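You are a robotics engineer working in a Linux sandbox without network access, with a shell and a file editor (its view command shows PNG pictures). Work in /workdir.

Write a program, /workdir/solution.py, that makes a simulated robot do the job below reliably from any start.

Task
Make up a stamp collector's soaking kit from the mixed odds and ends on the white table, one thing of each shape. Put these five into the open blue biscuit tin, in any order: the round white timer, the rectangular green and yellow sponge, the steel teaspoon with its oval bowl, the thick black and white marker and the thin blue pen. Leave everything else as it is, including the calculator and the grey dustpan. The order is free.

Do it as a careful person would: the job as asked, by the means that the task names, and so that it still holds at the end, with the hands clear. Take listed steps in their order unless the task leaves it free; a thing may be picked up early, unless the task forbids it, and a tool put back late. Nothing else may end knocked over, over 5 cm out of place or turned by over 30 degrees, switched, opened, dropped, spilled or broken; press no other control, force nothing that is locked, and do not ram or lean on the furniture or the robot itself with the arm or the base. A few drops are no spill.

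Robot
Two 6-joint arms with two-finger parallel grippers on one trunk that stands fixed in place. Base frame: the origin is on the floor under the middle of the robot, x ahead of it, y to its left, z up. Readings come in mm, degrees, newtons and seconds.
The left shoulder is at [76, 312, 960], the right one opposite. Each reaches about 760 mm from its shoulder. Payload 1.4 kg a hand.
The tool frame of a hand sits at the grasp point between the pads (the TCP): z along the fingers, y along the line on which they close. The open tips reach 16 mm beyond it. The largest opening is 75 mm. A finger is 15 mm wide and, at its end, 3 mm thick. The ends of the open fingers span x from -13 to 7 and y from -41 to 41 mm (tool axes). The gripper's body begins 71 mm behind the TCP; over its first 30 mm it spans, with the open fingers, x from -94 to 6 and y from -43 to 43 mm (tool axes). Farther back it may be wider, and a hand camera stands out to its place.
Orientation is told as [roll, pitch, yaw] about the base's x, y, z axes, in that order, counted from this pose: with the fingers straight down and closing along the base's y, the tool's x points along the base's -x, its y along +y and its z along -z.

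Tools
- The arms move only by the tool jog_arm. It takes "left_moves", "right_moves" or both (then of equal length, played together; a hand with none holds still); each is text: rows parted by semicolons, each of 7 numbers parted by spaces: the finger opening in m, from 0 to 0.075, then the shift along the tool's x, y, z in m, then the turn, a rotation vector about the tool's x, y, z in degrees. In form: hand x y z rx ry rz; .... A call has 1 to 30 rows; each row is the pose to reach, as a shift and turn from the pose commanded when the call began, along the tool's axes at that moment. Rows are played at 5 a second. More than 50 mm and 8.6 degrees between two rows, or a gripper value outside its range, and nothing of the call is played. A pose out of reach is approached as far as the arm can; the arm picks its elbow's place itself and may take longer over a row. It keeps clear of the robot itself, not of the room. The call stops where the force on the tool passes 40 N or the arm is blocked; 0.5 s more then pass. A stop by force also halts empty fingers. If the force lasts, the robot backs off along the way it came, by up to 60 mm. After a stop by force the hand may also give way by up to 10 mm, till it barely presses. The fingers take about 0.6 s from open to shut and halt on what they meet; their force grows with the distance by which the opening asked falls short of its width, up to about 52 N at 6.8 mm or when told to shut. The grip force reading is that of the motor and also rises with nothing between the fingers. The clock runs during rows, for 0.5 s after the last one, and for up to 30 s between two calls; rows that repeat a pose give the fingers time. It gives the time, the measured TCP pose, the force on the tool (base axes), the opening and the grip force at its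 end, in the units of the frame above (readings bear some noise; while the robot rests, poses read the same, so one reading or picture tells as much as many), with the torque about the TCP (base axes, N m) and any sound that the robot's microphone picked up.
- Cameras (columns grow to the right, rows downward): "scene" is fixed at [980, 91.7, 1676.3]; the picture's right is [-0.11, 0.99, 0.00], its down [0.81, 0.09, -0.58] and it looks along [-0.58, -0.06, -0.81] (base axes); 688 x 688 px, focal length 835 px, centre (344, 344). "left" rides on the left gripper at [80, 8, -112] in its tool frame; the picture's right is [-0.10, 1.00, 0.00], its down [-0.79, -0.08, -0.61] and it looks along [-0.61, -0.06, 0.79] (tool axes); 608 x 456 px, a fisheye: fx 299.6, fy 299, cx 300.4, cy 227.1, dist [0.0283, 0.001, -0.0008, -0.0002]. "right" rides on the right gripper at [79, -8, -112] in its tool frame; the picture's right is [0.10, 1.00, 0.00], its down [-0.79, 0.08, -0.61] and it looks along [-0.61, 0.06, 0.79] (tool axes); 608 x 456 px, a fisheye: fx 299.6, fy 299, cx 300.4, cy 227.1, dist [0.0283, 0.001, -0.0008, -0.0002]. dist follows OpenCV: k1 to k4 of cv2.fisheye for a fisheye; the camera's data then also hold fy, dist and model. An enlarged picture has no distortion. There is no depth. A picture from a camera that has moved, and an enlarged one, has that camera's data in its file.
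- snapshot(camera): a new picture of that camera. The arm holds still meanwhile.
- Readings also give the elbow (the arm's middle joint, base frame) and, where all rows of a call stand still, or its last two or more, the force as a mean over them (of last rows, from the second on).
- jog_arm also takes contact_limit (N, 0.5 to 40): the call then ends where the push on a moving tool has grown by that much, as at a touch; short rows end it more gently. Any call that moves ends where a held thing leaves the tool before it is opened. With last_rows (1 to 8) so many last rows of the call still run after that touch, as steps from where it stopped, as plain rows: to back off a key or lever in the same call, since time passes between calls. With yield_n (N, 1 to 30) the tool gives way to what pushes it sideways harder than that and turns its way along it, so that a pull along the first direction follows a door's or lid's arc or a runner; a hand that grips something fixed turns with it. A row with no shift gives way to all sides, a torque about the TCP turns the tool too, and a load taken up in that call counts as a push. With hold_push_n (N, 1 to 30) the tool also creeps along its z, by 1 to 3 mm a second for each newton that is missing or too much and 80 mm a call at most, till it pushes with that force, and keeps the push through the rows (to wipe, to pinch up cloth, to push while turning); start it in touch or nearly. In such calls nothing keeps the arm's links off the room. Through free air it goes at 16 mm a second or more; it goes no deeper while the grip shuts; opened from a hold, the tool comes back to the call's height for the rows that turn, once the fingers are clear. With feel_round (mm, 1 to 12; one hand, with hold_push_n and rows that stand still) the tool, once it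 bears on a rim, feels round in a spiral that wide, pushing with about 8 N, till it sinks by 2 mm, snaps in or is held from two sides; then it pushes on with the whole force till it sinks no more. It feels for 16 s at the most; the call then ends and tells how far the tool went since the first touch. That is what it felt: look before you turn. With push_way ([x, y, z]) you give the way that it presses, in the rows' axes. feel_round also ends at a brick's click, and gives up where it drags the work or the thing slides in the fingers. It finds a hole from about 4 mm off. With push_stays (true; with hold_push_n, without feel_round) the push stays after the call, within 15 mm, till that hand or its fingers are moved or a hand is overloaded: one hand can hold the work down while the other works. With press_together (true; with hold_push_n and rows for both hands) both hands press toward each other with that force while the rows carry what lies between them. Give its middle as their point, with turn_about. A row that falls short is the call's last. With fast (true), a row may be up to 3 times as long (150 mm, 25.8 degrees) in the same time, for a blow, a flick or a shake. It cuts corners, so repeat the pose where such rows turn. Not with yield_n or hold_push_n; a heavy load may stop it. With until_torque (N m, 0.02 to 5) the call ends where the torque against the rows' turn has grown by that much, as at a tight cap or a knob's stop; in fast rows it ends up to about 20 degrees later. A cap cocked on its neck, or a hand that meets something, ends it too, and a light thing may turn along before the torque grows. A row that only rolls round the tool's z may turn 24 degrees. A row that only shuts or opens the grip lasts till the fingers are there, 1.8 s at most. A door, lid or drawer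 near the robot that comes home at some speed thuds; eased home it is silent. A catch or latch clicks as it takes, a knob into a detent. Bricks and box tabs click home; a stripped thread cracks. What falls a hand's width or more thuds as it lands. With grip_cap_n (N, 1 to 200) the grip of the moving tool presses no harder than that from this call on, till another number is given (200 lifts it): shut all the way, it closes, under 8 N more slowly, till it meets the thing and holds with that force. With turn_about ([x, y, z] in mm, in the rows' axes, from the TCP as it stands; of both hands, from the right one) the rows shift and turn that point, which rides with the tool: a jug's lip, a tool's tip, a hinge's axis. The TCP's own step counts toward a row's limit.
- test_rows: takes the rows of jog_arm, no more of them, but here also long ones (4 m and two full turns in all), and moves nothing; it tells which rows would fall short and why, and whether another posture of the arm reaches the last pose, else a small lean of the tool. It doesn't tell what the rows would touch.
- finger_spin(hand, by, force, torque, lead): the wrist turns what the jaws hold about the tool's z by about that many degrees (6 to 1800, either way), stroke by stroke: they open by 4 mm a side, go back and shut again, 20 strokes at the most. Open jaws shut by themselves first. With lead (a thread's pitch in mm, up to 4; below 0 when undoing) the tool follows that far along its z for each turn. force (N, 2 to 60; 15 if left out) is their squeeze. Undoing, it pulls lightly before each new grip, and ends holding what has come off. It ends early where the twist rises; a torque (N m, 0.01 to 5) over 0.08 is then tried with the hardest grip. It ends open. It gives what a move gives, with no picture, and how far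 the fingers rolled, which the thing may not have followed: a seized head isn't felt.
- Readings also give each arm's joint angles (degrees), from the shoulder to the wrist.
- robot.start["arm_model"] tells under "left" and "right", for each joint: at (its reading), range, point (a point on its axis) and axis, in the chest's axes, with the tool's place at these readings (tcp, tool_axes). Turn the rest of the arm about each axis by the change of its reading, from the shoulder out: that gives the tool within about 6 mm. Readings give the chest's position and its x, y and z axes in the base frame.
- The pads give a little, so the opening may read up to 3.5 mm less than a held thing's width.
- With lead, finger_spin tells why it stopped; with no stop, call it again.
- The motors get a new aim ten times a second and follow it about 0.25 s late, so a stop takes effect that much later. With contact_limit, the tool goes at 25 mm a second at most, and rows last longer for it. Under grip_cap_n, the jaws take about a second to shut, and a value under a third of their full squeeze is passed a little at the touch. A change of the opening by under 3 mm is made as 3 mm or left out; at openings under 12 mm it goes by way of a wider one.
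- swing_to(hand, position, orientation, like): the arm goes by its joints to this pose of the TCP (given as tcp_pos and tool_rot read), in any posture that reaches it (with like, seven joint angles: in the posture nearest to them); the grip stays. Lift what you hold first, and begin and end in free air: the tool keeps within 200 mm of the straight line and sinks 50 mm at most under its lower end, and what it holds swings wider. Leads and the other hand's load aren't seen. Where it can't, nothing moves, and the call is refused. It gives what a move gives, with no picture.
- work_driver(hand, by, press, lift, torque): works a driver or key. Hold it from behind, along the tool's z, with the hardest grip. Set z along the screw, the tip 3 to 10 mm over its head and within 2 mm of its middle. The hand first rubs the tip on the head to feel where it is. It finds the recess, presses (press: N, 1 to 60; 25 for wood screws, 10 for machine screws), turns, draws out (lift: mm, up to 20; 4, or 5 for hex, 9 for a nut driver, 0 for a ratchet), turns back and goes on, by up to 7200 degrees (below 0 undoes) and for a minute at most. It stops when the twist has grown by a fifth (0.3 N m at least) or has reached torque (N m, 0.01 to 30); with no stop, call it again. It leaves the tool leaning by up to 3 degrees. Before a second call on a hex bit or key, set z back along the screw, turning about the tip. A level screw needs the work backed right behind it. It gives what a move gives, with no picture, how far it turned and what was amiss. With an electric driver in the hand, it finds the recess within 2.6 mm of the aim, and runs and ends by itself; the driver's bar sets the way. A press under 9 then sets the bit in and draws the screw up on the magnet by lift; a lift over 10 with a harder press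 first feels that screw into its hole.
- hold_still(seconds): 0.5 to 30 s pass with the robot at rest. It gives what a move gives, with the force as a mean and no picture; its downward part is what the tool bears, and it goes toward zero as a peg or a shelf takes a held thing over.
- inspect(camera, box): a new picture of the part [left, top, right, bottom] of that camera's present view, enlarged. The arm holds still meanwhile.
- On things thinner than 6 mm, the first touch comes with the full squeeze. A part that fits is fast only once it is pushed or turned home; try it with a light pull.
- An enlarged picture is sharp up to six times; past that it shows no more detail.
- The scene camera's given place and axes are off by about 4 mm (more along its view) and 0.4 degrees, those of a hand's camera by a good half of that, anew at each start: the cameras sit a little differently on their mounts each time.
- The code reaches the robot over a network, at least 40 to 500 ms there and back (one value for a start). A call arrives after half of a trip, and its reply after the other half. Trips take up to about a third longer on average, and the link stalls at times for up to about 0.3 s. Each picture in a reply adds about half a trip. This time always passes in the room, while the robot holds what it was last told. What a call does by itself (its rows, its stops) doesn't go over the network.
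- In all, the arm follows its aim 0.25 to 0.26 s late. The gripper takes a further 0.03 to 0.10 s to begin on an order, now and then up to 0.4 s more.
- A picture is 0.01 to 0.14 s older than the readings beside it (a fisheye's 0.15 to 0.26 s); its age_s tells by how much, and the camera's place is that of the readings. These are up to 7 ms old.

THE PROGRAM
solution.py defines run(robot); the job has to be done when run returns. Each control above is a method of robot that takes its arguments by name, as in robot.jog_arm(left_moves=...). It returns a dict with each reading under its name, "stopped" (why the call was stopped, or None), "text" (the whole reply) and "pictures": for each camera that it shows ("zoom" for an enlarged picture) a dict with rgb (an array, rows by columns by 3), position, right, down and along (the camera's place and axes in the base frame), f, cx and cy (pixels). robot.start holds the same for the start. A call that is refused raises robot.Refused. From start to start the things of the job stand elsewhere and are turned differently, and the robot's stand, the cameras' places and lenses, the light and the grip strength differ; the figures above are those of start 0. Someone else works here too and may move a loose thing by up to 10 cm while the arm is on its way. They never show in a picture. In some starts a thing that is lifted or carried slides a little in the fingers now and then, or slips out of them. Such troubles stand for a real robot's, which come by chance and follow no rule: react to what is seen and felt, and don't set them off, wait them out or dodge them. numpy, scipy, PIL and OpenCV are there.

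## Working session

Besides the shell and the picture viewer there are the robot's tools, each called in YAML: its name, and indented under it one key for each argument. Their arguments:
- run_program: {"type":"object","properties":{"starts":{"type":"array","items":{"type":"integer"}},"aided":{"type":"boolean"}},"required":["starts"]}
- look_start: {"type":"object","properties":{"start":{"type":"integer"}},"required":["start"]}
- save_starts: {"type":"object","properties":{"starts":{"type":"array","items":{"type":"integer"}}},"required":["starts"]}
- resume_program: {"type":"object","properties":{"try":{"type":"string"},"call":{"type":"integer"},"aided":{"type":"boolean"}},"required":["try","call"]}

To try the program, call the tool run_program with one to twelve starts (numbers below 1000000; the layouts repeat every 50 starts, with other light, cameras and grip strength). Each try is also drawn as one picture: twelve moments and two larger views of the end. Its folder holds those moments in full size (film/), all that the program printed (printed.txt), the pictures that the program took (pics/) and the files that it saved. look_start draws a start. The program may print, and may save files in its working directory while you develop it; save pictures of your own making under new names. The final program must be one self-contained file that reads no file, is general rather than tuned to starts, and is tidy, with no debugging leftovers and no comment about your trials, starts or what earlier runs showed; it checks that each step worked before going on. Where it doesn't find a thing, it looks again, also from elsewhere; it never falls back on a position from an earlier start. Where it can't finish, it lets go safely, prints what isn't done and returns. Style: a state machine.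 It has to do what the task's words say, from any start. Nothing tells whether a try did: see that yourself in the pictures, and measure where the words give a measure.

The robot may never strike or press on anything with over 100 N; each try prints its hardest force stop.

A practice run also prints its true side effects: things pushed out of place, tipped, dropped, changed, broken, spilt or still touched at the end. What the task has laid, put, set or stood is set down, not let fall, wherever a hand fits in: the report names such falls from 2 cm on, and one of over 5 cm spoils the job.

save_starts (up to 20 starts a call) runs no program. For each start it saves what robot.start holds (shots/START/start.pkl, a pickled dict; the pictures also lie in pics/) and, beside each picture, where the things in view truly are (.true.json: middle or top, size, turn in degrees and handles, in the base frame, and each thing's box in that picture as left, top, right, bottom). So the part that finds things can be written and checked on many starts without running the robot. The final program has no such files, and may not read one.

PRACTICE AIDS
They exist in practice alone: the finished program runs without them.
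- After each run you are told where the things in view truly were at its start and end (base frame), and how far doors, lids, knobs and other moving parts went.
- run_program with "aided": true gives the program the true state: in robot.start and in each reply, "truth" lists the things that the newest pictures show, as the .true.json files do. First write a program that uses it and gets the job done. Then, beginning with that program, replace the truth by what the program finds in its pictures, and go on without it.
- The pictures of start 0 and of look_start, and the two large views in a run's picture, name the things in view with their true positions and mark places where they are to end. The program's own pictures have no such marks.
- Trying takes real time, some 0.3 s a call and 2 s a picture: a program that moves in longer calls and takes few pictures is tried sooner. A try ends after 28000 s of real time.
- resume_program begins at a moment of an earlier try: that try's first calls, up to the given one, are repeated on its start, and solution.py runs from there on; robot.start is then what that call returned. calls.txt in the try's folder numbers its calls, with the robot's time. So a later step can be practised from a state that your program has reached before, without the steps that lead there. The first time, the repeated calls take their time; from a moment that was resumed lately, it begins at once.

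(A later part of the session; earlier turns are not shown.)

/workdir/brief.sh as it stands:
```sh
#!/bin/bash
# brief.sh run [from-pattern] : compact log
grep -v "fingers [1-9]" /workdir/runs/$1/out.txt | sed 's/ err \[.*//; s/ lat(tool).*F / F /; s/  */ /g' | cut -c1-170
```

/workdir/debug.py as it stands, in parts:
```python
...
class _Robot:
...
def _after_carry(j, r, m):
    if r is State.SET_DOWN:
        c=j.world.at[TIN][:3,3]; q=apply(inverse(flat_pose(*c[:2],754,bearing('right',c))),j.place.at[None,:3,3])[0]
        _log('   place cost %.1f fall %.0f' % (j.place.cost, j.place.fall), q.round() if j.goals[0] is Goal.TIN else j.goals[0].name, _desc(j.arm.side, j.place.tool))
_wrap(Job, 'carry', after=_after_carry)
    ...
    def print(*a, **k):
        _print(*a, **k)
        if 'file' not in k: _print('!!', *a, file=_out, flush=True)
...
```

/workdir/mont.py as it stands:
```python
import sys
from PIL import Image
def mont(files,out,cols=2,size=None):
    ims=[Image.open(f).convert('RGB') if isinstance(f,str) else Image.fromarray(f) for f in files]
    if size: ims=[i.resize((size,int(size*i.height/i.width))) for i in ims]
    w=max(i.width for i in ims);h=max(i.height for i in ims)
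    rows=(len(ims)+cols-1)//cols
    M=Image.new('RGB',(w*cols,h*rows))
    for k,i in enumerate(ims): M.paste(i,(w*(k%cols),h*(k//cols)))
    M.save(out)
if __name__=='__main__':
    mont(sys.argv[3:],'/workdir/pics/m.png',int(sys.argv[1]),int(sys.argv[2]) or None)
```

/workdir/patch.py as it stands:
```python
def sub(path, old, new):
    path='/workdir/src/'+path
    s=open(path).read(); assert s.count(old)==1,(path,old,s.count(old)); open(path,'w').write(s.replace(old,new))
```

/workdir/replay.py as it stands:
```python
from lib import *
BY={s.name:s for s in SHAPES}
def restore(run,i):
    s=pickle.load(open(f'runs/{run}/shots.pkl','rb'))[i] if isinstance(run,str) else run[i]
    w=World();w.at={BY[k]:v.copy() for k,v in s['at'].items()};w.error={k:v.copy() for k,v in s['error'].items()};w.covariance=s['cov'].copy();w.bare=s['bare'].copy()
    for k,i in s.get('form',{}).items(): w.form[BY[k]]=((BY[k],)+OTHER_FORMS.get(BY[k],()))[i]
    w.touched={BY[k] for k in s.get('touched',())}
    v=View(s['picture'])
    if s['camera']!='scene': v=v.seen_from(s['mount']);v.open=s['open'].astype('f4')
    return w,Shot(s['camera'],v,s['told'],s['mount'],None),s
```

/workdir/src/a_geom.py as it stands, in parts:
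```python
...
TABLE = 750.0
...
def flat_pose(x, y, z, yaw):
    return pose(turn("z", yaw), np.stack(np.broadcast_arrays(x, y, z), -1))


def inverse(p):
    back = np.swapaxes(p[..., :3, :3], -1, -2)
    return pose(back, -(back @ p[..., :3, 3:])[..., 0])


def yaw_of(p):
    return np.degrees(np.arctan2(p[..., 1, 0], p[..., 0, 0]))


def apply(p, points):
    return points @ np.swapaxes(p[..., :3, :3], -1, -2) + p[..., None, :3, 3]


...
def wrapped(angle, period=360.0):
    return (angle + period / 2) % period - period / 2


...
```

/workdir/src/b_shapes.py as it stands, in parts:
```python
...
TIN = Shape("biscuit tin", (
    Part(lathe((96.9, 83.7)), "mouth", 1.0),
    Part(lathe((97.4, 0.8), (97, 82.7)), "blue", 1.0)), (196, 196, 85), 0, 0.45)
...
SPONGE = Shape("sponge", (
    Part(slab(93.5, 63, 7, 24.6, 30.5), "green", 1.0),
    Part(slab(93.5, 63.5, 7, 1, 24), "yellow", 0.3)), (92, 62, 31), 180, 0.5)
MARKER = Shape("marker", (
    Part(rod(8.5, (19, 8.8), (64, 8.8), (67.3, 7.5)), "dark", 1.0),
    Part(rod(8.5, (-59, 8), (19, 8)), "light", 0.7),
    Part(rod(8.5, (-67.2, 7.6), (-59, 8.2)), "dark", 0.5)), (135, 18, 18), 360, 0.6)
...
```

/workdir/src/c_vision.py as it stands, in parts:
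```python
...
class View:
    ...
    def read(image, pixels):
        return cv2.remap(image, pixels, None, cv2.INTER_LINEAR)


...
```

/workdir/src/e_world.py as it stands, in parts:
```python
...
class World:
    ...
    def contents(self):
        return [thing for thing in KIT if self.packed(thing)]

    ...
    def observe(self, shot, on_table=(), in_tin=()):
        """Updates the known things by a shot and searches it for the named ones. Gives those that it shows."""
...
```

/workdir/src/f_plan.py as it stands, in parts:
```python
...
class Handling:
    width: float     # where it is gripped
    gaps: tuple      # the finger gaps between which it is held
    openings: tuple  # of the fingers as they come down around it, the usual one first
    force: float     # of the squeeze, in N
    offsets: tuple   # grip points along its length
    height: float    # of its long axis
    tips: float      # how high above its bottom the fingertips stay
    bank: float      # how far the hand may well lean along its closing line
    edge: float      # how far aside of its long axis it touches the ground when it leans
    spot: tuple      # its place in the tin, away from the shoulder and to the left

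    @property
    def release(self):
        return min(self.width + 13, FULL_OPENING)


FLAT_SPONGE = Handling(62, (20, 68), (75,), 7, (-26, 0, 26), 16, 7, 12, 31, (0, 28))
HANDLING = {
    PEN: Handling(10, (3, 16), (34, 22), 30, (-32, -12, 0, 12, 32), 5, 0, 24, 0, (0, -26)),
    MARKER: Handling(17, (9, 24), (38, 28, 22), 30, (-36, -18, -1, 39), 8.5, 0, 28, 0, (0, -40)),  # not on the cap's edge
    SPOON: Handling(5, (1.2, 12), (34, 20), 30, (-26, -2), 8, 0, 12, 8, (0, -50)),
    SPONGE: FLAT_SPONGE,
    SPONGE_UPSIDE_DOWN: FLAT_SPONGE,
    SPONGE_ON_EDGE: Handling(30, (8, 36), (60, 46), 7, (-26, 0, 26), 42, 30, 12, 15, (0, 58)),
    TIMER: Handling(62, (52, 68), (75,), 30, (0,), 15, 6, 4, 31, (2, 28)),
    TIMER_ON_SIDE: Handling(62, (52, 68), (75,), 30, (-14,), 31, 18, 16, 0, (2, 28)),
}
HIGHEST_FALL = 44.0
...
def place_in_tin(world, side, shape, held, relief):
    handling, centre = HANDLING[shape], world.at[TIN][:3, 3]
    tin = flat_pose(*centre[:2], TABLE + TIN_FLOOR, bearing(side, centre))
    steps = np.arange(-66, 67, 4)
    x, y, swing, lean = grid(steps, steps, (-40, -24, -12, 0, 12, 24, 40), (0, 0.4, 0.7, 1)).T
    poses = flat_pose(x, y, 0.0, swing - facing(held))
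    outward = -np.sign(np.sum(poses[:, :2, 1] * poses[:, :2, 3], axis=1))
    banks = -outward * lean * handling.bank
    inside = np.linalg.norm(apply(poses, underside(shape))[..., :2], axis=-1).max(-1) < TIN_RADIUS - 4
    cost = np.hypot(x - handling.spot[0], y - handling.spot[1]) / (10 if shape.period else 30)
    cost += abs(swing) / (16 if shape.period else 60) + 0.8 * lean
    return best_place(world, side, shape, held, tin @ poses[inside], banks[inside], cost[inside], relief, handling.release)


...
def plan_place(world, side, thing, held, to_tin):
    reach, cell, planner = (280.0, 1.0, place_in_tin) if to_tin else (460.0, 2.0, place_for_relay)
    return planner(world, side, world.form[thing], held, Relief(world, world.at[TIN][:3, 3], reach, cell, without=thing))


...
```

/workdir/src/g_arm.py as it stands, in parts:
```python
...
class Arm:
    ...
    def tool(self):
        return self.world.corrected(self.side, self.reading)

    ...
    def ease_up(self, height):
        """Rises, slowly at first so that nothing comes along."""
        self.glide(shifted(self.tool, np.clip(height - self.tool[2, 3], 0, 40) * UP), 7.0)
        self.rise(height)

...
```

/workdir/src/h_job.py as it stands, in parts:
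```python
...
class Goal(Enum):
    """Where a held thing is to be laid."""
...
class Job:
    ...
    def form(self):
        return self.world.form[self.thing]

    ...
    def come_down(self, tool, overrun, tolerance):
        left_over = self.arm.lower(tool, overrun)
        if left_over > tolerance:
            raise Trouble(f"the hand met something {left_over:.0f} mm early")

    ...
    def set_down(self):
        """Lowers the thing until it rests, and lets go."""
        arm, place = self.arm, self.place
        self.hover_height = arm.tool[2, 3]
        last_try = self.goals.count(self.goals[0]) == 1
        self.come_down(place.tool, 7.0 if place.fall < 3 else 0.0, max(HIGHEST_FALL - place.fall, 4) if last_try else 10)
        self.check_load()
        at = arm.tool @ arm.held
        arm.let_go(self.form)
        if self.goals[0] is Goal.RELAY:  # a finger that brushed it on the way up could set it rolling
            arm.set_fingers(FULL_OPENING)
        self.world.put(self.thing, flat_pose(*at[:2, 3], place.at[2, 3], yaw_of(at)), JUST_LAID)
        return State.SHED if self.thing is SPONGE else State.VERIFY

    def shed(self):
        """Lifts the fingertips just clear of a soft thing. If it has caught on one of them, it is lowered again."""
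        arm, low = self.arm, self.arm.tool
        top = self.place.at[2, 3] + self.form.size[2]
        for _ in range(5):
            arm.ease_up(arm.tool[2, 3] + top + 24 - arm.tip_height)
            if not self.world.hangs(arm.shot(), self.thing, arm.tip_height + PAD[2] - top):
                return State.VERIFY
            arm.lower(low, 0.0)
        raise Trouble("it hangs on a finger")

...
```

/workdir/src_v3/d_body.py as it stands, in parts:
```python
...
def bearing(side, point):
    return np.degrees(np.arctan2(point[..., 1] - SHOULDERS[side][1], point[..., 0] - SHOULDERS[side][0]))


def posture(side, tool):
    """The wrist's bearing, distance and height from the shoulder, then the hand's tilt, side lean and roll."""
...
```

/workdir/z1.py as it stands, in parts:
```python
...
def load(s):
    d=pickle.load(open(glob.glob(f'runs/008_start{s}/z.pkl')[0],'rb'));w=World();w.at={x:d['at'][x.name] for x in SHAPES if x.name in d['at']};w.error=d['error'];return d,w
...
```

run_program:
  starts: [105,109,120,101,102,103,104,106,111,112]
  aided: true

```text
start 105: the program ran to its end; ended at 547 s after 345 calls; force stops 0; side effects: marker pen was let fall 4 cm into its place; picture: runs/028_start105/film.png
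truly, at the start (base frame, mm): kitchen timer middle [590.0, 186.0, 771.0], turned -90.0 degrees; biscuit tin top [683.0, -128.0, 754.0], turned 94.0 degrees; sponge middle [573.0, 81.0, 770.0]; marker pen middle [650.0, 126.0, 763.0], turned -90.0 degrees; teaspoon middle [463.0, -66.0, 757.0], turned 7.0 degrees; pen middle [528.0, -442.0, 755.0], turned 101.0 degrees
truly, at the end (base frame, mm): kitchen timer middle [685.0, -117.0, 808.0], turned -106.0 degrees; biscuit tin top [683.0, -127.0, 754.0], turned 94.0 degrees; sponge middle [687.0, -119.0, 775.0]; marker pen middle [694.0, -182.0, 764.0], turned -172.0 degrees; teaspoon middle [686.0, -162.0, 761.0], turned 15.0 degrees; pen middle [688.0, -140.0, 758.0], turned -164.0 degrees
truly, parts that move: dial turns from 0 (shut) to 355 (open) degrees: 0 at the start, 0 to 0 on the way, 0 at the end
aim, teaspoon: it has moved
All five things are in the tin.

start 109: the program ran to its end; ended at 540 s after 365 calls; force stops 0; side effects: none; picture: runs/028_start109/film.png
truly, at the start (base frame, mm): kitchen timer middle [608.0, 230.0, 771.0], turned -90.0 degrees; biscuit tin top [668.0, -100.0, 754.0], turned -90.0 degrees; sponge middle [591.0, 125.0, 770.0]; marker pen middle [668.0, 170.0, 763.0], turned -90.0 degrees; teaspoon middle [519.0, -69.0, 757.0], turned 99.0 degrees; pen middle [526.0, -354.0, 755.0], turned 115.0 degrees
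truly, at the end (base frame, mm): kitchen timer middle [667.0, -65.0, 803.0], turned -73.0 degrees; biscuit tin top [667.0, -98.0, 754.0], turned -90.0 degrees; sponge middle [650.0, -68.0, 770.0]; marker pen middle [686.0, -141.0, 764.0], turned 15.0 degrees; teaspoon middle [684.0, -124.0, 761.0], turned 23.0 degrees; pen middle [667.0, -110.0, 759.0], turned -160.0 degrees
truly, parts that move: dial turns from 0 (shut) to 355 (open) degrees: 0 at the start, 0 to 0 on the way, 0 at the end
grip, marker: the left arm was stopped: stopped in row 3 (left hand): the held thing left the tool; the commanded pose is now the measured one
All five things are in the tin.

start 120: the program ran to its end; ended at 467 s after 330 calls; force stops 0; side effects: sponge was let fall 2 cm into its place; picture: runs/028_start120/film.png
truly, at the start (base frame, mm): kitchen timer middle [618.0, 230.0, 771.0], turned -90.0 degrees; biscuit tin top [705.0, -91.0, 754.0], turned -96.0 degrees; sponge middle [601.0, 125.0, 770.0]; marker pen middle [678.0, 170.0, 763.0], turned -90.0 degrees; teaspoon middle [469.0, -99.0, 757.0], turned -59.0 degrees; pen middle [520.0, -268.0, 755.0], turned 13.0 degrees
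truly, at the end (base frame, mm): kitchen timer middle [674.0, -63.0, 803.0], turned -83.0 degrees; biscuit tin top [703.0, -91.0, 754.0], turned -97.0 degrees; sponge middle [692.0, -53.0, 770.0]; marker pen middle [713.0, -134.0, 774.0], turned -152.0 degrees; teaspoon middle [690.0, -112.0, 761.0], turned 16.0 degrees; pen middle [715.0, -136.0, 758.0], turned 5.0 degrees
truly, parts that move: dial turns from 0 (shut) to 355 (open) degrees: 0 at the start, 0 to 0 on the way, 0 at the end
All five things are in the tin.

start 101: the program ran to its end; ended at 417 s after 335 calls; force stops 0; side effects: none; picture: runs/028_start101/film.png
truly, at the start (base frame, mm): kitchen timer middle [590.0, 199.0, 771.0], turned -90.0 degrees; biscuit tin top [622.0, -109.0, 754.0], turned -8.0 degrees; sponge middle [573.0, 94.0, 770.0]; marker pen middle [650.0, 139.0, 763.0], turned -90.0 degrees; teaspoon middle [426.0, -134.0, 757.0], turned -94.0 degrees; pen middle [629.0, -389.0, 755.0], turned 176.0 degrees; biscuit tin middle [622.0, -109.0, 792.0], turned -8.0 degrees
truly, at the end (base frame, mm): kitchen timer middle [621.0, -80.0, 803.0], turned -81.0 degrees; biscuit tin top [624.0, -106.0, 754.0], turned -8.0 degrees; sponge middle [616.0, -81.0, 770.0]; marker pen middle [632.0, -137.0, 763.0], turned -169.0 degrees; teaspoon middle [641.0, -155.0, 761.0], turned -161.0 degrees; pen middle [627.0, -118.0, 758.0], turned -169.0 degrees
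truly, parts that move: dial turns from 0 (shut) to 355 (open) degrees: 0 at the start, 0 to 0 on the way, 0 at the end
All five things are in the tin.

start 102: the program ran to its end; ended at 403 s after 327 calls; force stops 0; side effects: none; picture: runs/028_start102/film.png
truly, at the start (base frame, mm): kitchen timer middle [551.0, 230.0, 771.0], turned -90.0 degrees; biscuit tin top [585.0, -114.0, 754.0], turned -17.0 degrees; sponge middle [534.0, 125.0, 770.0]; marker pen middle [611.0, 170.0, 763.0], turned -90.0 degrees; teaspoon middle [350.0, -142.0, 757.0], turned 88.0 degrees; pen middle [413.0, -297.0, 755.0], turned -148.0 degrees; biscuit tin middle [585.0, -114.0, 792.0], turned -17.0 degrees; dial middle [551.0, 230.0, 802.0], turned to 0.0 degrees (shut 0.0, open 355.0)
truly, at the end (base frame, mm): kitchen timer middle [576.0, -87.0, 803.0], turned -88.0 degrees; biscuit tin top [584.0, -114.0, 754.0], turned -17.0 degrees; sponge middle [578.0, -85.0, 770.0]; marker pen middle [595.0, -145.0, 764.0], turned 26.0 degrees; teaspoon middle [597.0, -164.0, 761.0], turned 18.0 degrees; pen middle [584.0, -123.0, 758.0], turned -161.0 degrees; funnel middle [677.0, -320.0, 856.0], turned -90.0 degrees
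truly, parts that move: dial turns from 0 (shut) to 355 (open) degrees: 0 at the start, 0 to 0 on the way, 0 at the end
All five things are in the tin.

start 103: the program ran to its end; ended at 353 s after 274 calls; force stops 0; side effects: none; picture: runs/028_start103/film.png
truly, at the start (base frame, mm): kitchen timer middle [534.0, 230.0, 771.0], turned -90.0 degrees; biscuit tin top [594.0, -137.0, 754.0], turned 85.0 degrees; sponge middle [517.0, 125.0, 770.0]; marker pen middle [594.0, 170.0, 763.0], turned -90.0 degrees; teaspoon middle [379.0, -77.0, 757.0], turned -22.0 degrees; pen middle [456.0, -333.0, 755.0], turned -146.0 degrees; biscuit tin middle [594.0, -137.0, 792.0], turned 85.0 degrees; dial middle [534.0, 230.0, 802.0], turned to 0.0 degrees (shut 0.0, open 355.0)
truly, at the end (base frame, mm): kitchen timer middle [586.0, -112.0, 803.0], turned -87.0 degrees; biscuit tin top [593.0, -137.0, 754.0], turned 85.0 degrees; sponge middle [587.0, -107.0, 770.0]; marker pen middle [597.0, -162.0, 764.0], turned 24.0 degrees; teaspoon middle [600.0, -182.0, 761.0], turned 18.0 degrees; pen middle [590.0, -149.0, 759.0], turned -156.0 degrees
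truly, parts that move: dial turns from 0 (shut) to 355 (open) degrees: 0 at the start, 0 to 0 on the way, 0 at the end
All five things are in the tin.

start 104: the program ran to its end; ended at 284 s after 211 calls; force stops 0; side effects: none; picture: runs/028_start104/film.png
truly, at the start (base frame, mm): kitchen timer middle [524.0, 180.0, 771.0], turned -90.0 degrees; biscuit tin top [571.0, -156.0, 754.0], turned 70.0 degrees; sponge middle [507.0, 75.0, 770.0]; marker pen middle [584.0, 120.0, 763.0], turned -90.0 degrees; teaspoon middle [395.0, -206.0, 757.0], turned 82.0 degrees; pen middle [391.0, -386.0, 755.0], turned -72.0 degrees; biscuit tin middle [571.0, -156.0, 792.0], turned 70.0 degrees; dial middle [524.0, 180.0, 802.0], turned to 0.0 degrees (shut 0.0, open 355.0)
truly, at the end (base frame, mm): kitchen timer middle [581.0, -120.0, 803.0], turned -121.0 degrees; sponge middle [570.0, -118.0, 770.0]; marker pen middle [572.0, -179.0, 763.0], turned -162.0 degrees; teaspoon middle [577.0, -198.0, 761.0], turned 12.0 degrees; pen middle [574.0, -162.0, 758.0], turned 15.0 degrees; funnel middle [677.0, -370.0, 856.0], turned -90.0 degrees
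truly, parts that move: dial turns from 0 (shut) to 355 (open) degrees: 0 at the start, 0 to 0 on the way, 0 at the end
All five things are in the tin.

start 106: the program ran to its end; ended at 389 s after 316 calls; force stops 0; side effects: none; picture: runs/028_start106/film.png
truly, at the start (base frame, mm): kitchen timer middle [537.0, 180.0, 771.0], turned -90.0 degrees; biscuit tin top [600.0, -119.0, 754.0], turned 93.0 degrees; sponge middle [520.0, 75.0, 770.0]; marker pen middle [597.0, 120.0, 763.0], turned -90.0 degrees; teaspoon middle [372.0, -230.0, 757.0], turned 128.0 degrees; pen middle [464.0, -321.0, 755.0], turned 94.0 degrees; biscuit tin middle [600.0, -119.0, 792.0], turned 93.0 degrees; dial middle [537.0, 180.0, 802.0], turned to 0.0 degrees (shut 0.0, open 355.0)
truly, at the end (base frame, mm): kitchen timer middle [599.0, -103.0, 803.0], turned -77.0 degrees; biscuit tin top [599.0, -116.0, 754.0], turned 93.0 degrees; sponge middle [592.0, -91.0, 770.0]; marker pen middle [612.0, -139.0, 764.0], turned 14.0 degrees; teaspoon middle [614.0, -162.0, 761.0], turned -160.0 degrees; pen middle [603.0, -126.0, 759.0], turned -165.0 degrees; funnel middle [677.0, -370.0, 856.0], turned -90.0 degrees
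truly, parts that move: dial turns from 0 (shut) to 355 (open) degrees: 0 at the start, 0 to 0 on the way, 0 at the end
All five things are in the tin.

start 111: the program ran to its end; ended at 243 s after 198 calls; force stops 0; side effects: none; picture: runs/028_start111/film.png
truly, at the start (base frame, mm): kitchen timer middle [500.0, 180.0, 771.0], turned -90.0 degrees; biscuit tin top [529.0, -249.0, 754.0], turned 110.0 degrees; sponge middle [483.0, 75.0, 770.0]; marker pen middle [560.0, 120.0, 763.0], turned -90.0 degrees; teaspoon middle [449.0, -42.0, 757.0], turned 178.0 degrees; pen middle [460.0, -451.0, 755.0], turned -176.0 degrees; biscuit tin middle [529.0, -249.0, 792.0], turned 110.0 degrees; dial middle [500.0, 180.0, 802.0], turned to 0.0 degrees (shut 0.0, open 355.0)
truly, at the end (base frame, mm): kitchen timer middle [534.0, -219.0, 803.0], turned -132.0 degrees; biscuit tin top [528.0, -246.0, 754.0], turned 109.0 degrees; sponge middle [527.0, -218.0, 770.0]; marker pen middle [529.0, -280.0, 763.0], turned 176.0 degrees; teaspoon middle [531.0, -299.0, 761.0], turned -176.0 degrees; pen middle [526.0, -263.0, 759.0], turned 179.0 degrees; dial middle [534.0, -219.0, 833.0], turned to 0.0 degrees (shut 0.0, open 355.0); biscuit tin middle [528.0, -246.0, 792.0], turned 109.0 degrees
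truly, parts that move: dial turns from 0 (shut) to 355 (open) degrees: 0 at the start, 0 to 0 on the way, 0 at the end
All five things are in the tin.

start 112: the program ran to its end; ended at 385 s after 284 calls; force stops 0; side effects: none; picture: runs/028_start112/film.png
truly, at the start (base frame, mm): kitchen timer middle [540.0, 185.0, 771.0], turned -90.0 degrees; biscuit tin top [528.0, -123.0, 754.0], turned -4.0 degrees; sponge middle [523.0, 80.0, 770.0]; marker pen middle [600.0, 125.0, 763.0], turned -90.0 degrees; teaspoon middle [389.0, -222.0, 757.0], turned -85.0 degrees; pen middle [454.0, -351.0, 755.0], turned -72.0 degrees; biscuit tin middle [528.0, -123.0, 792.0], turned -4.0 degrees; dial middle [540.0, 185.0, 802.0], turned to 0.0 degrees (shut 0.0, open 355.0)
truly, at the end (base frame, mm): kitchen timer middle [529.0, -91.0, 803.0], turned -100.0 degrees; biscuit tin top [529.0, -125.0, 754.0], turned -3.0 degrees; sponge middle [532.0, -89.0, 770.0]; marker pen middle [551.0, -159.0, 775.0], turned -160.0 degrees; teaspoon middle [549.0, -162.0, 761.0], turned -160.0 degrees; pen middle [532.0, -139.0, 758.0], turned 21.0 degrees
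truly, parts that move: dial turns from 0 (shut) to 355 (open) degrees: 0 at the start, 0 to 0 on the way, 0 at the end
All five things are in the tin.
```

```bash
cd /workdir; grep -H "hangs" runs/028_*/out.txt | cut -c1-200; ./brief.sh 028_start105 | grep -n -A14 "CARRY marker" | tail -40; ./brief.sh 028_start120 | grep -A12 "CARRY sponge" | tail -16
```

```text
runs/028_start101/out.txt:   hangs False lift 33 at z 750 0.99/1.0 0.49/0.9 0.99/1.0 0.98/1.0 0.99/1.0 0.49/0.9 0.99/1.0 0.20/1.0 TRUE [477.0, -38.0, 766.0]
runs/028_start101/out.txt:   hangs False lift 32 at z 754 0.88/0.7 0.52/0.7 0.89/0.7 0.48/0.6 0.89/0.7 0.12/0.9 0.89/0.7 0.12/0.8 TRUE [616.0, -82.0, 770.0]
runs/028_start102/out.txt:   hangs False lift 32 at z 750 1.00/1.0 0.52/0.9 1.00/1.0 1.00/1.0 1.00/1.0 0.52/0.9 1.00/1.0 0.42/1.0 TRUE [407.0, -25.0, 766.0]
runs/028_start102/out.txt:   hangs False lift 33 at z 754 0.91/0.9 0.91/0.9 0.92/0.9 0.38/1.0 0.91/0.9 0.26/1.0 0.92/0.9 0.20/0.9 TRUE [578.0, -85.0, 770.0]
runs/028_start103/out.txt:   hangs False lift 32 at z 754 0.68/0.4 0.38/0.6 0.67/0.4 0.39/0.6 0.67/0.4 0.37/0.6 0.66/0.4 0.37/0.6 TRUE [589.0, -109.0, 770.0]
runs/028_start104/out.txt:   hangs True lift 33 at z 754 0.41/0.9 0.96/0.9 0.54/1.0 0.70/0.9 0.36/0.9 0.41/0.9 0.46/0.9 0.38/1.0 TRUE [556.0, -117.0, 797.0]
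runs/028_start104/out.txt:   hangs False lift 33 at z 754 0.88/0.9 0.33/0.9 0.88/0.9 0.37/0.9 0.88/0.9 0.34/0.9 0.88/0.9 0.38/0.9 TRUE [570.0, -119.0, 770.0]
runs/028_start105/out.txt:   hangs False lift 33 at z 750 1.00/1.0 0.47/0.9 1.00/1.0 0.48/0.9 1.00/1.0 0.33/0.9 1.00/1.0 0.47/0.9 TRUE [477.0, -80.0, 766.0]
runs/028_start105/out.txt:   hangs False lift 29 at z 754 0.00/0.0 0.00/0.0 0.00/0.0 0.00/0.0 0.00/0.0 0.00/0.0 0.00/0.0 0.00/0.0 TRUE [685.0, -118.0, 776.0]
runs/028_start106/out.txt:   hangs False lift 34 at z 750 1.00/1.0 0.31/1.0 1.00/1.0 0.49/0.9 1.00/1.0 0.50/0.9 1.00/1.0 0.50/0.9 TRUE [403.0, -74.0, 766.0]
runs/028_start106/out.txt:   hangs False lift 33 at z 754 0.90/0.9 0.89/0.9 0.90/0.9 0.43/0.9 0.90/0.9 0.17/0.8 0.90/0.9 0.15/0.9 TRUE [592.0, -91.0, 770.0]
runs/028_start109/out.txt:   hangs False lift 32 at z 750 0.81/1.0 0.27/0.9 0.81/1.0 0.03/0.9 0.81/1.0 0.02/0.9 0.81/1.0 0.02/0.9 TRUE [465.0, -121.0, 766.0]
runs/028_start109/out.txt:   hangs False lift 34 at z 754 0.86/0.4 0.22/0.4 0.86/0.4 0.22/0.4 0.86/0.4 0.22/0.5 0.86/0.4 0.22/0.4 TRUE [648.0, -68.0, 770.0]
runs/028_start111/out.txt:   hangs False lift 34 at z 754 0.90/0.9 0.38/0.9 0.90/0.9 0.44/0.7 0.90/0.9 0.16/1.0 0.90/0.9 0.21/0.8 TRUE [528.0, -220.0, 770.0]
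runs/028_start112/out.txt:   hangs False lift 33 at z 754 0.82/0.5 0.29/0.7 0.82/0.5 0.34/0.5 0.82/0.5 0.08/0.8 0.82/0.5 0.01/1.0 TRUE [532.0, -89.0, 770.0]
runs/028_start120/out.txt:   hangs False lift 32 at z 750 0.98/1.0 0.51/0.9 0.98/1.0 0.99/1.0 0.98/1.0 0.48/0.9 0.98/1.0 0.46/0.9 TRUE [507.0, -25.0, 766.0]
runs/028_start120/out.txt:   hangs False lift 32 at z 754 0.00/0.0 0.00/0.0 0.00/0.0 0.00/0.0 0.00/0.0 0.00/0.0 0.00/0.0 0.00/0.0 TRUE [694.0, -54.0, 770.0]
126:[201] CARRY marker
127- held [ 0. -1.4 1.3 -0.3 -0.6 1.6] match 0.70 shown 0.63 n 9 gap 15.9
128- look#33 left +bisc0.81/0.7 +dust1.00/0.3
129- place cost 4.1 fall 0 RELAY xyz [464. 44. 770.] post [ 3. -3. -48.] slack 34
130-[205] SET_DOWN marker
131- lower 5/0 8/12 10/9 5/5 3/4 3/4 -0/4 0/4 -> left 0.0 F [4.7, -1.6, 6.8]
132-[215] VERIFY marker
133- look#34 left +bisc0.76/0.5 +mark0.88/1.0 +dust1.00/0.3
134-[219] CHOOSE marker
135- grip marker right cost 1.3 TIN xyz [465. 38. 765.] post [24. 41. 56.] slack 66 bank 0 open 38
136-[221] APPROACH marker
137- look#35 right +time0.96/1.0 +mark0.95/0.8 +dust0.66/0.4
138-[223] AIM marker
139- lower 4/0 7/16 15/15 10/9 5/5 4/4 3/3 -> left -0.0 F [-4.2, -1.5, 2.6]
140- look#36 right +time0.91/1.0 +mark0.93/1.0 +dust0.65/0.5
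--
146:[241] CARRY marker
147- held [-0. 1. -0. 0.7 -0.1 0.5] match 0.84 shown 0.65 n 9 gap 15.7
148- look#38 right +bisc0.99/0.5 +spon0.81/1.0 +time0.90/0.4 -pen0.00/0.8 +dust0.67/0.5 -teas0.09/0.6
149- held [-0.1 -0.1 -0.1 -0. 0.1 0.5] match 0.83 shown 0.65 n 9 gap 15.7
150- look#39 right +bisc0.86/0.7 +spon0.80/0.8 -pen0.00/0.0 -dust0.32/0.3 -teas0.07/0.5
151- held [ 0.1 0.1 0.2 -0.2 0.3 0.2] match 0.75 shown 0.65 n 9 gap 15.7
152- look#40 right +bisc0.89/0.6 +spon0.87/0.8 -pen0.00/0.0 +dust0.64/0.4 -teas0.17/0.6
153- held [-0.1 -0.2 -0.3 -0.1 -0.1 0.4] match 0.83 shown 0.65 n 9 gap 15.7
154- look#41 right +bisc0.85/0.7 +spon0.83/0.8 -pen0.00/0.7 +dust0.55/0.5 -teas0.14/0.6
155- place cost 19.5 fall 39 [ -2. -38. 0.] xyz [ 682. -166. 812.] post [47. 3. 3.] slack 36
156-[250] SET_DOWN marker
157- lower 8/16 10/16 18/16 10/12 8/8 5/5 4/4 3/2 -> left -0.8 F [-4.6, -0.1, 1.6]
158-[259] VERIFY marker
159- look#42 right +bisc0.85/0.6 +spon0.82/0.8 -mark0.54/0.6 -pen0.46/0.3 +dust0.59/0.5 -teas0.28/0.6
160- look#43 scene +bisc0.69/1.0 +spon0.60/1.0 +time0.96/1.0 +mark0.48/0.7 +dust0.59/0.9 -teas0.04/0.9
 grip sponge right cost 1.2 TIN xyz [506. -26. 772.] post [ 31. -36. -44.] slack 105 bank 0 open 75
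[124] APPROACH sponge
--
[142] CARRY sponge
 held [ 0.1 0.2 -0.4 0.3 -0.1 0.7] match 0.91 shown 0.79 n 11 gap 50.4
 look#26 right +bisc1.00/0.3 +time0.96/1.0 +mark0.66/1.0 +pen0.97/0.3 +dust0.58/0.4
 place cost 4.5 fall 15 [ 6. 34. 0.] xyz [695. -66. 800.] post [ 54. 9. -10.] slack 25
[145] SET_DOWN sponge
 lower 24/0 8/16 3/16 12/16 16/16 17/12 1/6 7/5 3/4 5/3 -> left -1.3 F [-0.8, -0.1, 2.2]
[156] SHED sponge
 hangs False lift 32 at z 754 0.00/0.0 0.00/0.0 0.00/0.0 0.00/0.0 0.00/0.0 0.00/0.0 0.00/0.0 0.00/0.0 TRUE [694.0, -54.0, 770.0]
[159] VERIFY sponge
 look#27 right +bisc0.95/0.4 +spon0.98/0.4 +time0.96/0.6 +mark0.83/1.0 +pen1.00/0.5 +dust0.59/0.6 -teas0.11/0.4
[163] CHOOSE sponge
 grip marker left cost 4.6 RELAY xyz [677. 169. 773.] post [ 32. 5. -76.] slack 25 bank 32 open 38
[164] APPROACH marker
```

```bash
cd /workdir && ./brief.sh 028_start105 | sed -n 70,100p | cut -c1-200; r=runs/028_start105; python3 mont.py 3 560 $r/look025.jpg $r/look026.jpg $r/look027.jpg $r/look038.jpg $r/look041.jpg $r/look043.jpg
```

```text
 look#18 left +bisc0.56/0.6 +spon0.98/0.9 +time0.96/0.3 +mark0.84/0.6 +dust0.85/0.4
[105] AIM sponge
 lower 6/5 3/4 2/2 -> left 0.1 F [1.3, -1.5, 1.4]
 look#19 left +bisc0.47/0.5 +spon0.94/0.9 +time0.99/0.4 +mark0.82/0.6 +dust0.83/0.3
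[109] GRIP sponge
 lower 17/13 1/6 4/6 6/4 3/4 4/2 -> left -2.1 F [1.2, 0.0, 1.1]
 fingers 0.0 -> 53.5 force 4.4 moved [ 0.2 -0.2 -1.1]
 held [ 1.5 -1.7 -3.1 0.8 0.4 1.8] match 0.76 shown 0.81 n 11 gap 50.2
 look#20 left +bisc0.49/0.5 +time0.96/0.3 +mark0.80/0.6 +dust0.84/0.3
[119] CARRY sponge
 held [ 1. 0.1 -1.6 -0.3 -0.1 0.5] match 0.80 shown 0.80 n 11 gap 50.2
 look#21 left +time0.77/0.7 +mark0.58/0.9 +dust0.52/0.7
 held [ 0.5 0.1 -0.2 -0. 0.1 0.3] match 0.82 shown 0.80 n 11 gap 50.2
 look#22 left +bisc0.78/0.6
 place cost 2.1 fall 0 RELAY xyz [473. -78. 776.] post [ 22. -15. -44.] slack 30
[125] SET_DOWN sponge
 lower 26/14 0/4 1/4 6/4 -0/4 1/4 -> left 1.5 F [-3.3, 2.2, 0.9]
[133] SHED sponge
 hangs False lift 33 at z 750 1.00/1.0 0.47/0.9 1.00/1.0 0.48/0.9 1.00/1.0 0.33/0.9 1.00/1.0 0.47/0.9 TRUE [477.0, -80.0, 766.0]
[136] VERIFY sponge
 look#23 left +bisc0.85/0.7 +spon1.00/1.0
[139] CHOOSE sponge
 grip sponge right cost 1.5 TIN xyz [475. -87. 772.] post [11. 45. 74.] slack 95 bank 0 open 75
[140] APPROACH sponge
 look#24 right +bisc0.74/0.3 +spon0.84/1.0 +time0.98/0.7 +mark0.52/1.0 +dust0.65/0.5
[142] AIM sponge
 lower -0/0 10/13 10/9 6/5 3/4 2/4 4/2 -> left -2.5 F [-0.3, -0.3, 2.2]
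 look#25 right -bisc0.63/0.3 +spon0.62/1.0 +time0.88/0.4 -mark0.26/1.0 +dust0.85/0.4
[150] GRIP sponge
 lower 12/12 5/7 8/5 3/4 1/2 -> left 0.6 F [0.4, 1.0, 0.6]
 fingers 0.0 -> 53.7 force 4.6 moved [-0.8 0.3 -0.8]
```

View /workdir/pics/m.png

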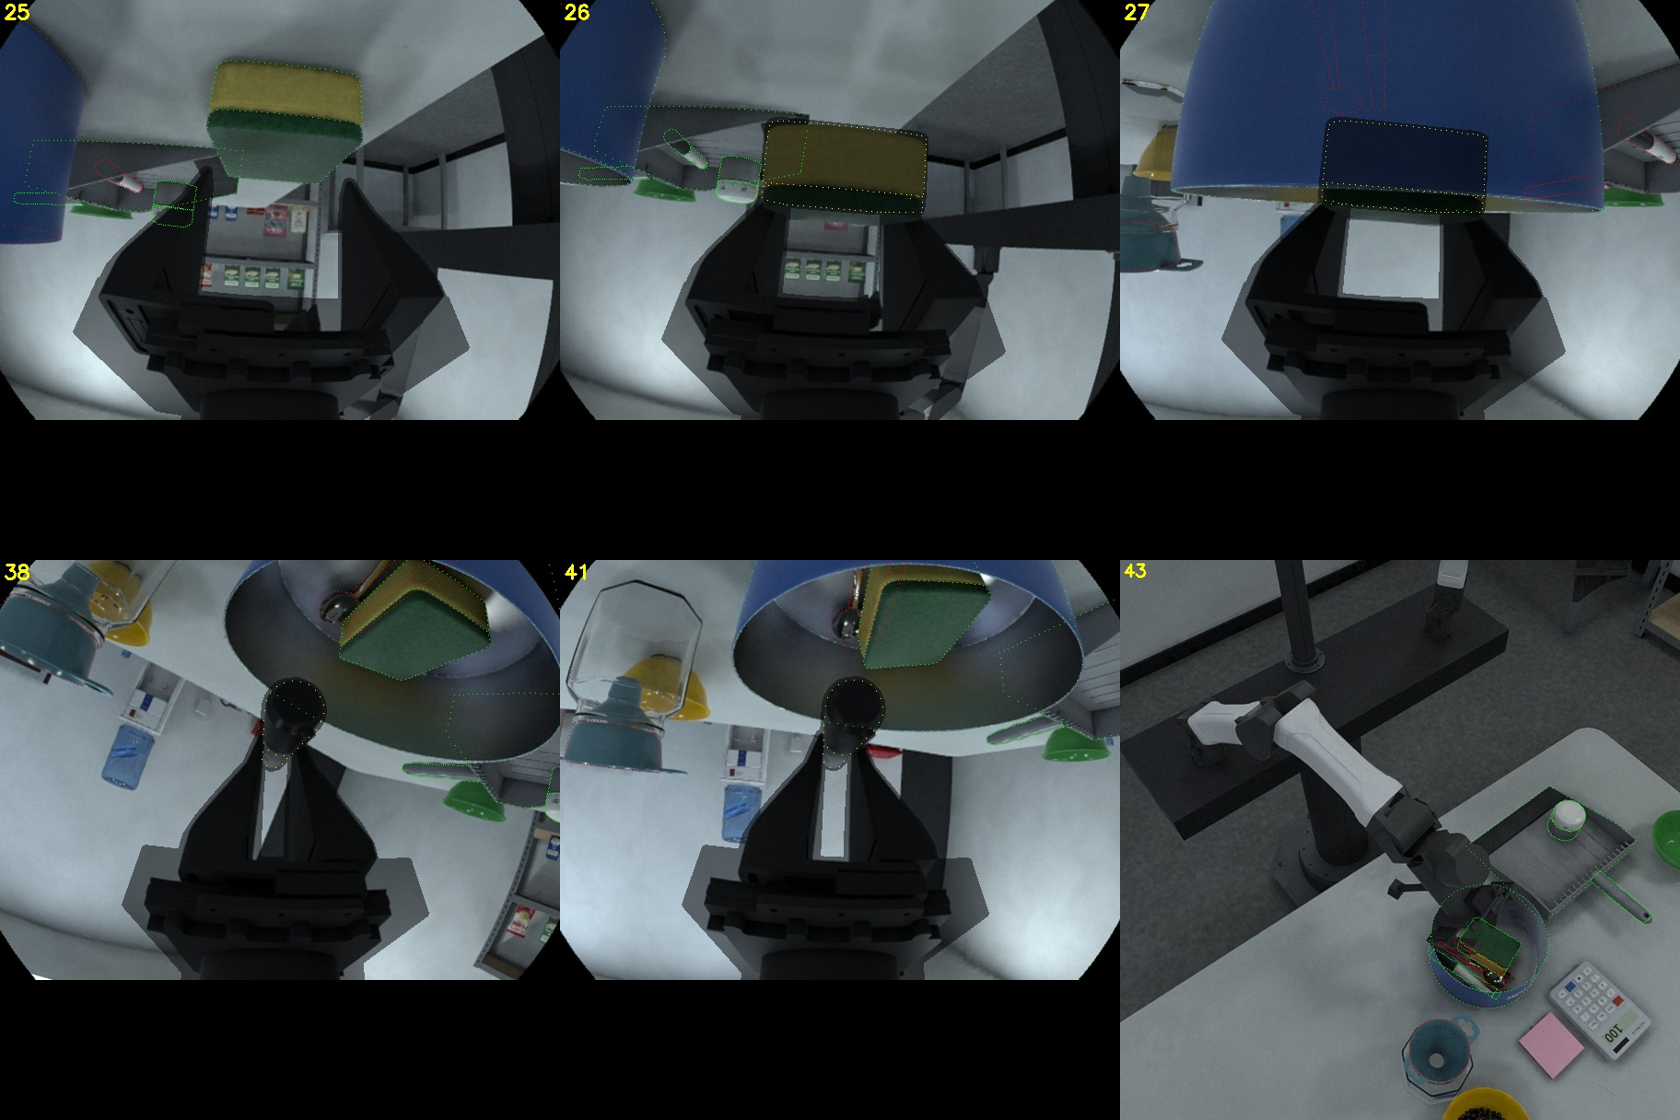

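```bash
cd /workdir && grep -v "fingers [1-9]" runs/028_start105/out.txt | sed -n 100,114p | cut -c1-330; grep -h -A1 "place cost" runs/028_start105/out.txt | grep place | cut -c1-200
```

```text
   fingers 0.0 -> 53.7 force 4.6 moved [-0.8  0.3 -0.8]
   held [-0.2  5.6  0.3  5.  -0.1  3.4] match 0.89 shown 0.77 n 11 gap 53.7
   look#26 right +bisc0.71/0.3 +time0.96/0.8 +mark0.52/1.0 +dust0.65/0.4 err [-1.8  0.2 -0.5 -4.7 -0.2 -2. ] TRUE tin [683.0, -127.0, 792.0]
[159] CARRY sponge
   held [0. 0. 0. 0. 0. 0.] match 0.50 shown 0.72 n 11 gap 53.7
   look#27 right +bisc0.74/0.6 -mark0.42/1.0 err [-0.4 -0.2 -0.5 -4.4 -0.4  0.6] TRUE tin [683.0, -127.0, 792.0]
   place cost 5.3 fall 11 [6. 6. 0.] xyz [ 677. -123.  793.] post [52. -1. -1.] slack 45
[163] SET_DOWN sponge
   lower 14/16 12/10 8/5 7/4 -> left -1.3 lat(tool) [ 1.3  0.2 -1.6] rot [ 0.1  0.8 -0.2] F [-9.7, -3.1, 1.6]
[168] SHED sponge
   hangs False lift 29 at z 754 0.00/0.0 0.00/0.0 0.00/0.0 0.00/0.0 0.00/0.0 0.00/0.0 0.00/0.0 0.00/0.0 TRUE [685.0, -118.0, 776.0]
[171] VERIFY sponge
   look#28 right +bisc0.55/0.7 +mark0.57/1.0 err [-0.3 -1.3 -0.5 -4.8 -1.2 -2. ] TRUE tin [683.0, -127.0, 792.0]
   look#29 scene +bisc0.73/1.0 +spon0.72/1.0 +time0.97/1.0 +mark0.81/1.0 -pen0.13/1.0 +dust0.56/0.9 -teas0.18/1.0 -spon*0.14/0.7 err [-0.2  0.  -0.1  1.5  0.2 -7.5] TRUE tin [683.0, -127.0, 792.0]
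[175] CHOOSE sponge
   place cost 3.1 fall 2 [ -6. -30.   0.] xyz [ 675. -162.  771.] post [42. -9.  8.] slack 23
   place cost 2.0 fall 3 [  6. -10.   0.] xyz [ 682. -140.  773.] post [47.  1.  1.] slack 26
   place cost 2.1 fall 0 RELAY xyz [473. -78. 776.] post [ 22. -15. -44.] slack 30
   place cost 5.3 fall 11 [6. 6. 0.] xyz [ 677. -123.  793.] post [52. -1. -1.] slack 45
   place cost 4.1 fall 0 RELAY xyz [464.  44. 770.] post [  3.  -3. -48.] slack 34
   place cost 19.5 fall 39 [ -2. -38.   0.] xyz [ 682. -166.  812.] post [47.  3.  3.] slack 36
   place cost 0.9 fall 0 RELAY xyz [472. -53. 773.] post [20. 11. 28.] slack 27
   place cost 2.3 fall 0 [ 2. 10. 43.] xyz [ 672. -117.  818.] post [46. -1. -1.] slack 28
```

```bash
cd /workdir && cat test_plan.py; grep -h "place cost" runs/0{18,20,28}_*/out.txt | grep -v RELAY | awk '{print $5}' | sort -n | uniq -c | tr '\n' ';'
```

```text
from lib import *
import os
def world0(s):
    f=f'/tmp/w{s}.pkl'
    if not os.path.exists(f):
        st=pickle.load(open(f'shots/{s}/start.pkl','rb'));w=World()
        for sh in (scene_shot(st['pictures']['scene']),hand_shot0(st,'right'),hand_shot0(st,'left')): w.observe(sh,[x for x in SHAPES[:-1] if x not in w.at])
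        pickle.dump(({k.name:v for k,v in w.at.items()},w.error,w.bare),open(f,'wb'))
    at,err,bare=pickle.load(open(f,'rb'));w=World();w.at={x:at[x.name] for x in SHAPES if x.name in at};w.error=err;w.bare=bare
    T=start_truth(s);w.at[SPOON]=T[SPOON]
    for x in (PEN,SPOON):
        m=np.zeros(bare.shape,'u1');cv2.fillConvexPoly(m,cv2.convexHull(((body(x,w.at[x])[:,1::-1]-WORK_AREA[0][::-1])/4).astype('i')),1)
        w.bare|=(cv2.dilate(m,np.ones((9,9)))>0)&(cv2.morphologyEx(bare.astype('u1'),cv2.MORPH_CLOSE,np.ones((15,15)))>0)
    return w
if __name__=='__main__':
  exec(os.environ.get('X',''))
  for s in map(int,sys.argv[1:]):
    w=world0(s);exec(os.environ.get('W',''));t0=time.time();c=w.at[TIN][:3,3];tin=flat_pose(*c[:2],754,bearing('right',c))
    o=f'{s:2d} r{np.hypot(c[0]-60,c[1]+300):.0f}'
    im=np.dstack([cv2.resize(w.bare.astype('u1')*90,None,fx=2,fy=2)]*3)
    def dr(x,col):
        for part in w.form[x].parts: cv2.polylines(im,[cv2.convexHull(((apply(w.at[x],part.points)[:,1::-1]-WORK_AREA[0][::-1])/2).astype('i'))],True,col)
    for x in w.at: dr(x,(160,160,160))
    for x,col in zip(KIT,[(255,80,0),(255,255,255),(0,255,0),(0,0,255),(0,255,255)]):
        o+=' | '+x.name[:3]
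        for k in range(2):
            m=plan_move(w,x,True,k==0)
            if m is None: o+=' FAIL';break
            g,tt=m;p=plan_place(w,g.side,x,g.held,tt);ps=posture(g.side,g.tool)
            pitch=np.degrees(np.arcsin(abs(g.held[0,2])));bank=np.degrees(np.arcsin(g.tool[2,1]))
            o+=f' {g.side[0].upper()}{g.cost:.0f}'+f'>{p.cost:.0f}'*tt
            w.at[x]=p.at;dr(x,col)
            if tt: q=apply(inverse(tin),w.at[x][None,:3,3])[0];o+=' f%.0f(%.0f,%.0f,%.0f)b%.0f'%(p.fall,*q,np.degrees(np.arcsin(p.tool[2,1])));break
    print(o,'%.0fs'%(time.time()-t0),flush=True);cv2.putText(im,str(s),(2,12),0,.4,(0,255,0));cv2.imwrite(f'/tmp/plan{s:02d}.png',im[:,40:-40])
     56 0;     11 1;     11 2;      5 3;      1 4;      5 5;      8 6;      2 7;      1 8;      1 9;      6 10;     16 11;     13 12;      5 13;      3 14;      1 15;      1 17;      1 19;      1 20;      1 28;      1 36;      1 39;
```

```bash
cd /workdir && cat > t_pl.py <<'E'
from replay import *
S=pickle.load(open('runs/028_start105/shots.pkl','rb'))
w,shot,s=restore(S,27); w.observe(shot,[TIN]); held=s['held']
c=w.at[TIN][:3,3];tin=flat_pose(*c[:2],754,bearing('right',c))
src=open('src/f_plan.py').read()
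for a,b in ((10,16),(6,10),(4,8),(3,6)):
    exec(src.replace('/ (10 if shape.period','/ (%d if shape.period'%a).replace('(16 if shape.period','(%d if shape.period'%b))
    p=plan_place(w,'right',SPONGE,held,True)
    print(a,b,'cost %.1f fall %.0f'%(p.cost,p.fall),apply(inverse(tin),p.at[None,:3,3])[0],'%.0f'%wrapped(yaw_of(inverse(tin)@p.at),180),posture('right',p.tool)[3:])
    w.at[SPONGE]=p.at
    q=plan_place(w,'right',MARKER,S[41]['held'],True)
    print('    marker cost %.1f fall %.0f'%(q.cost,q.fall),apply(inverse(tin),q.at[None,:3,3])[0]); del w.at[SPONGE]
w,shot,s=restore(S,41)
for t in w.contents(): print(t.name, apply(inverse(tin),w.at[t][None,:3,3])[0],'%.0f'%wrapped(yaw_of(inverse(tin)@w.at[t]),180))
E
python3 t_pl.py
```

```text
10 16 cost 5.3 fall 11 [6. 6. 0.] -1 [51.5 -1.3 -0.5]
    marker cost 14.3 fall 30 [  2. -38.   0.]
6 10 cost 6.3 fall 18 [ 2. 30.  0.] -1 [52.2  6.8 -9.5]
    marker cost 4.0 fall 11 [ -2. -34.   0.]
4 8 cost 6.5 fall 18 [ 2. 30.  0.] -1 [52.2  6.8 -9.5]
    marker cost 4.4 fall 12 [ -2. -38.   0.]
3 6 cost 6.7 fall 18 [ 2. 30.  0.] -1 [52.2  6.8 -9.5]
    marker cost 4.6 fall 12 [ -2. -38.   0.]
teaspoon [ -5.8 -32.1   0. ] -3
pen [-1.5 -8.7 -0.3] 0
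sponge [3.4 6.  5.9] 1
```

```bash
cd /workdir && python3 - <<'E'
from patch import sub
sub('f_plan.py','/ (10 if shape.period else 30)','/ (30 if not shape.period else 5 if shape.size[1] > 29 else 10)')
sub('f_plan.py','(16 if shape.period else 60)','(16 if shape.period else 60)')
E
python3 - <<'E'
import re
p='/workdir/src/f_plan.py'; s=open(p).read()
s=s.replace('/ (30 if not shape.period else 5 if shape.size[1] > 29 else 10)','/ handling.leeway')
s=s.replace('''    spot: tuple      # its place in the tin, away from the shoulder and to the left
''','''    spot: tuple      # its place in the tin, away from the shoulder and to the left
    leeway: float    # how far from that place it may well lie
''')
s=s.replace('31, (0, 28))','31, (0, 28), 5)').replace('(0, -26)),','(0, -26), 10),').replace('(0, -40)),  # not on the cap\'s edge','(0, -40), 10),  # not on the cap\'s edge').replace('(0, -50)),','(0, -50), 10),').replace('(0, 58)),','(0, 58), 10),').replace('31, (2, 28)),','31, (2, 28), 30),').replace('0, (2, 28)),','0, (2, 28), 10),')
open(p,'w').write(s)
E
sed -n 1,36p src/f_plan.py; python3 - <<'E'
import sys; sys.path.insert(0,'/workdir')
from patch import sub
sub('h_job.py','''        """Lifts the fingertips just clear of a soft thing. If it has caught on one of them, it is lowered again."""
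        arm, low = self.arm, self.arm.tool
        top = self.place.at[2, 3] + self.form.size[2]
        for _ in range(5):
            arm.ease_up(arm.tool[2, 3] + top + 24 - arm.tip_height)
''','''        """Lifts the fingertips just clear of a soft thing. If it has caught on one of them, it is lowered again."""
        arm, low = self.arm, self.arm.tool
        top = self.place.at[2, 3] + self.form.size[2]
        rise = top + 24 - arm.tip_height
        if self.goals[0] is Goal.TIN:  # the camera has to see over the rim
            rise = max(rise, TABLE + TIN.size[2] + 18 - (low @ arm.mount)[2, 3])
        for _ in range(5):
            arm.ease_up(low[2, 3] + rise)
''')
sub('h_job.py','''        last_try = self.goals.count(self.goals[0]) == 1
        self.come_down(place.tool, 7.0 if place.fall < 3 else 0.0, max(HIGHEST_FALL - place.fall, 4) if last_try else 10)
''','''        last_try = self.goals.count(self.goals[0]) == 1
        tolerance = np.clip(HIGHEST_FALL - place.fall, 4, np.inf if last_try else 10)
        self.come_down(place.tool, 7.0 if place.fall < 3 else 0.0, tolerance)
''')
E
./build.sh
```

```text
# ---------------------------------------------------------------- planning grips and places

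@dataclass(frozen=True)
class Handling:
    width: float     # where it is gripped
    gaps: tuple      # the finger gaps between which it is held
    openings: tuple  # of the fingers as they come down around it, the usual one first
    force: float     # of the squeeze, in N
    offsets: tuple   # grip points along its length
    height: float    # of its long axis
    tips: float      # how high above its bottom the fingertips stay
    bank: float      # how far the hand may well lean along its closing line
    edge: float      # how far aside of its long axis it touches the ground when it leans
    spot: tuple      # its place in the tin, away from the shoulder and to the left
    leeway: float    # how far from that place it may well lie

    @property
    def release(self):
        return min(self.width + 13, FULL_OPENING)


FLAT_SPONGE = Handling(62, (20, 68), (75,), 7, (-26, 0, 26), 16, 7, 12, 31, (0, 28), 5)
HANDLING = {
    PEN: Handling(10, (3, 16), (34, 22), 30, (-32, -12, 0, 12, 32), 5, 0, 24, 0, (0, -26), 10),
    MARKER: Handling(17, (9, 24), (38, 28, 22), 30, (-36, -18, -1, 39), 8.5, 0, 28, 0, (0, -40), 10),  # not on the cap's edge
    SPOON: Handling(5, (1.2, 12), (34, 20), 30, (-26, -2), 8, 0, 12, 8, (0, -50), 10),
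    SPONGE: FLAT_SPONGE,
    SPONGE_UPSIDE_DOWN: FLAT_SPONGE,
    SPONGE_ON_EDGE: Handling(30, (8, 36), (60, 46), 7, (-26, 0, 26), 42, 30, 12, 15, (0, 58), 10),
    TIMER: Handling(62, (52, 68), (75,), 30, (0,), 15, 6, 4, 31, (2, 28), 30),
    TIMER_ON_SIDE: Handling(62, (52, 68), (75,), 30, (-14,), 31, 18, 16, 0, (2, 28), 10),
}
HIGHEST_FALL = 44.0
PITCHES = (4, 10, 16, 22, 28, 34, 40, 46)

# tool: the hand's pose. held: the thing's pose in tool axes once it is gripped.
```

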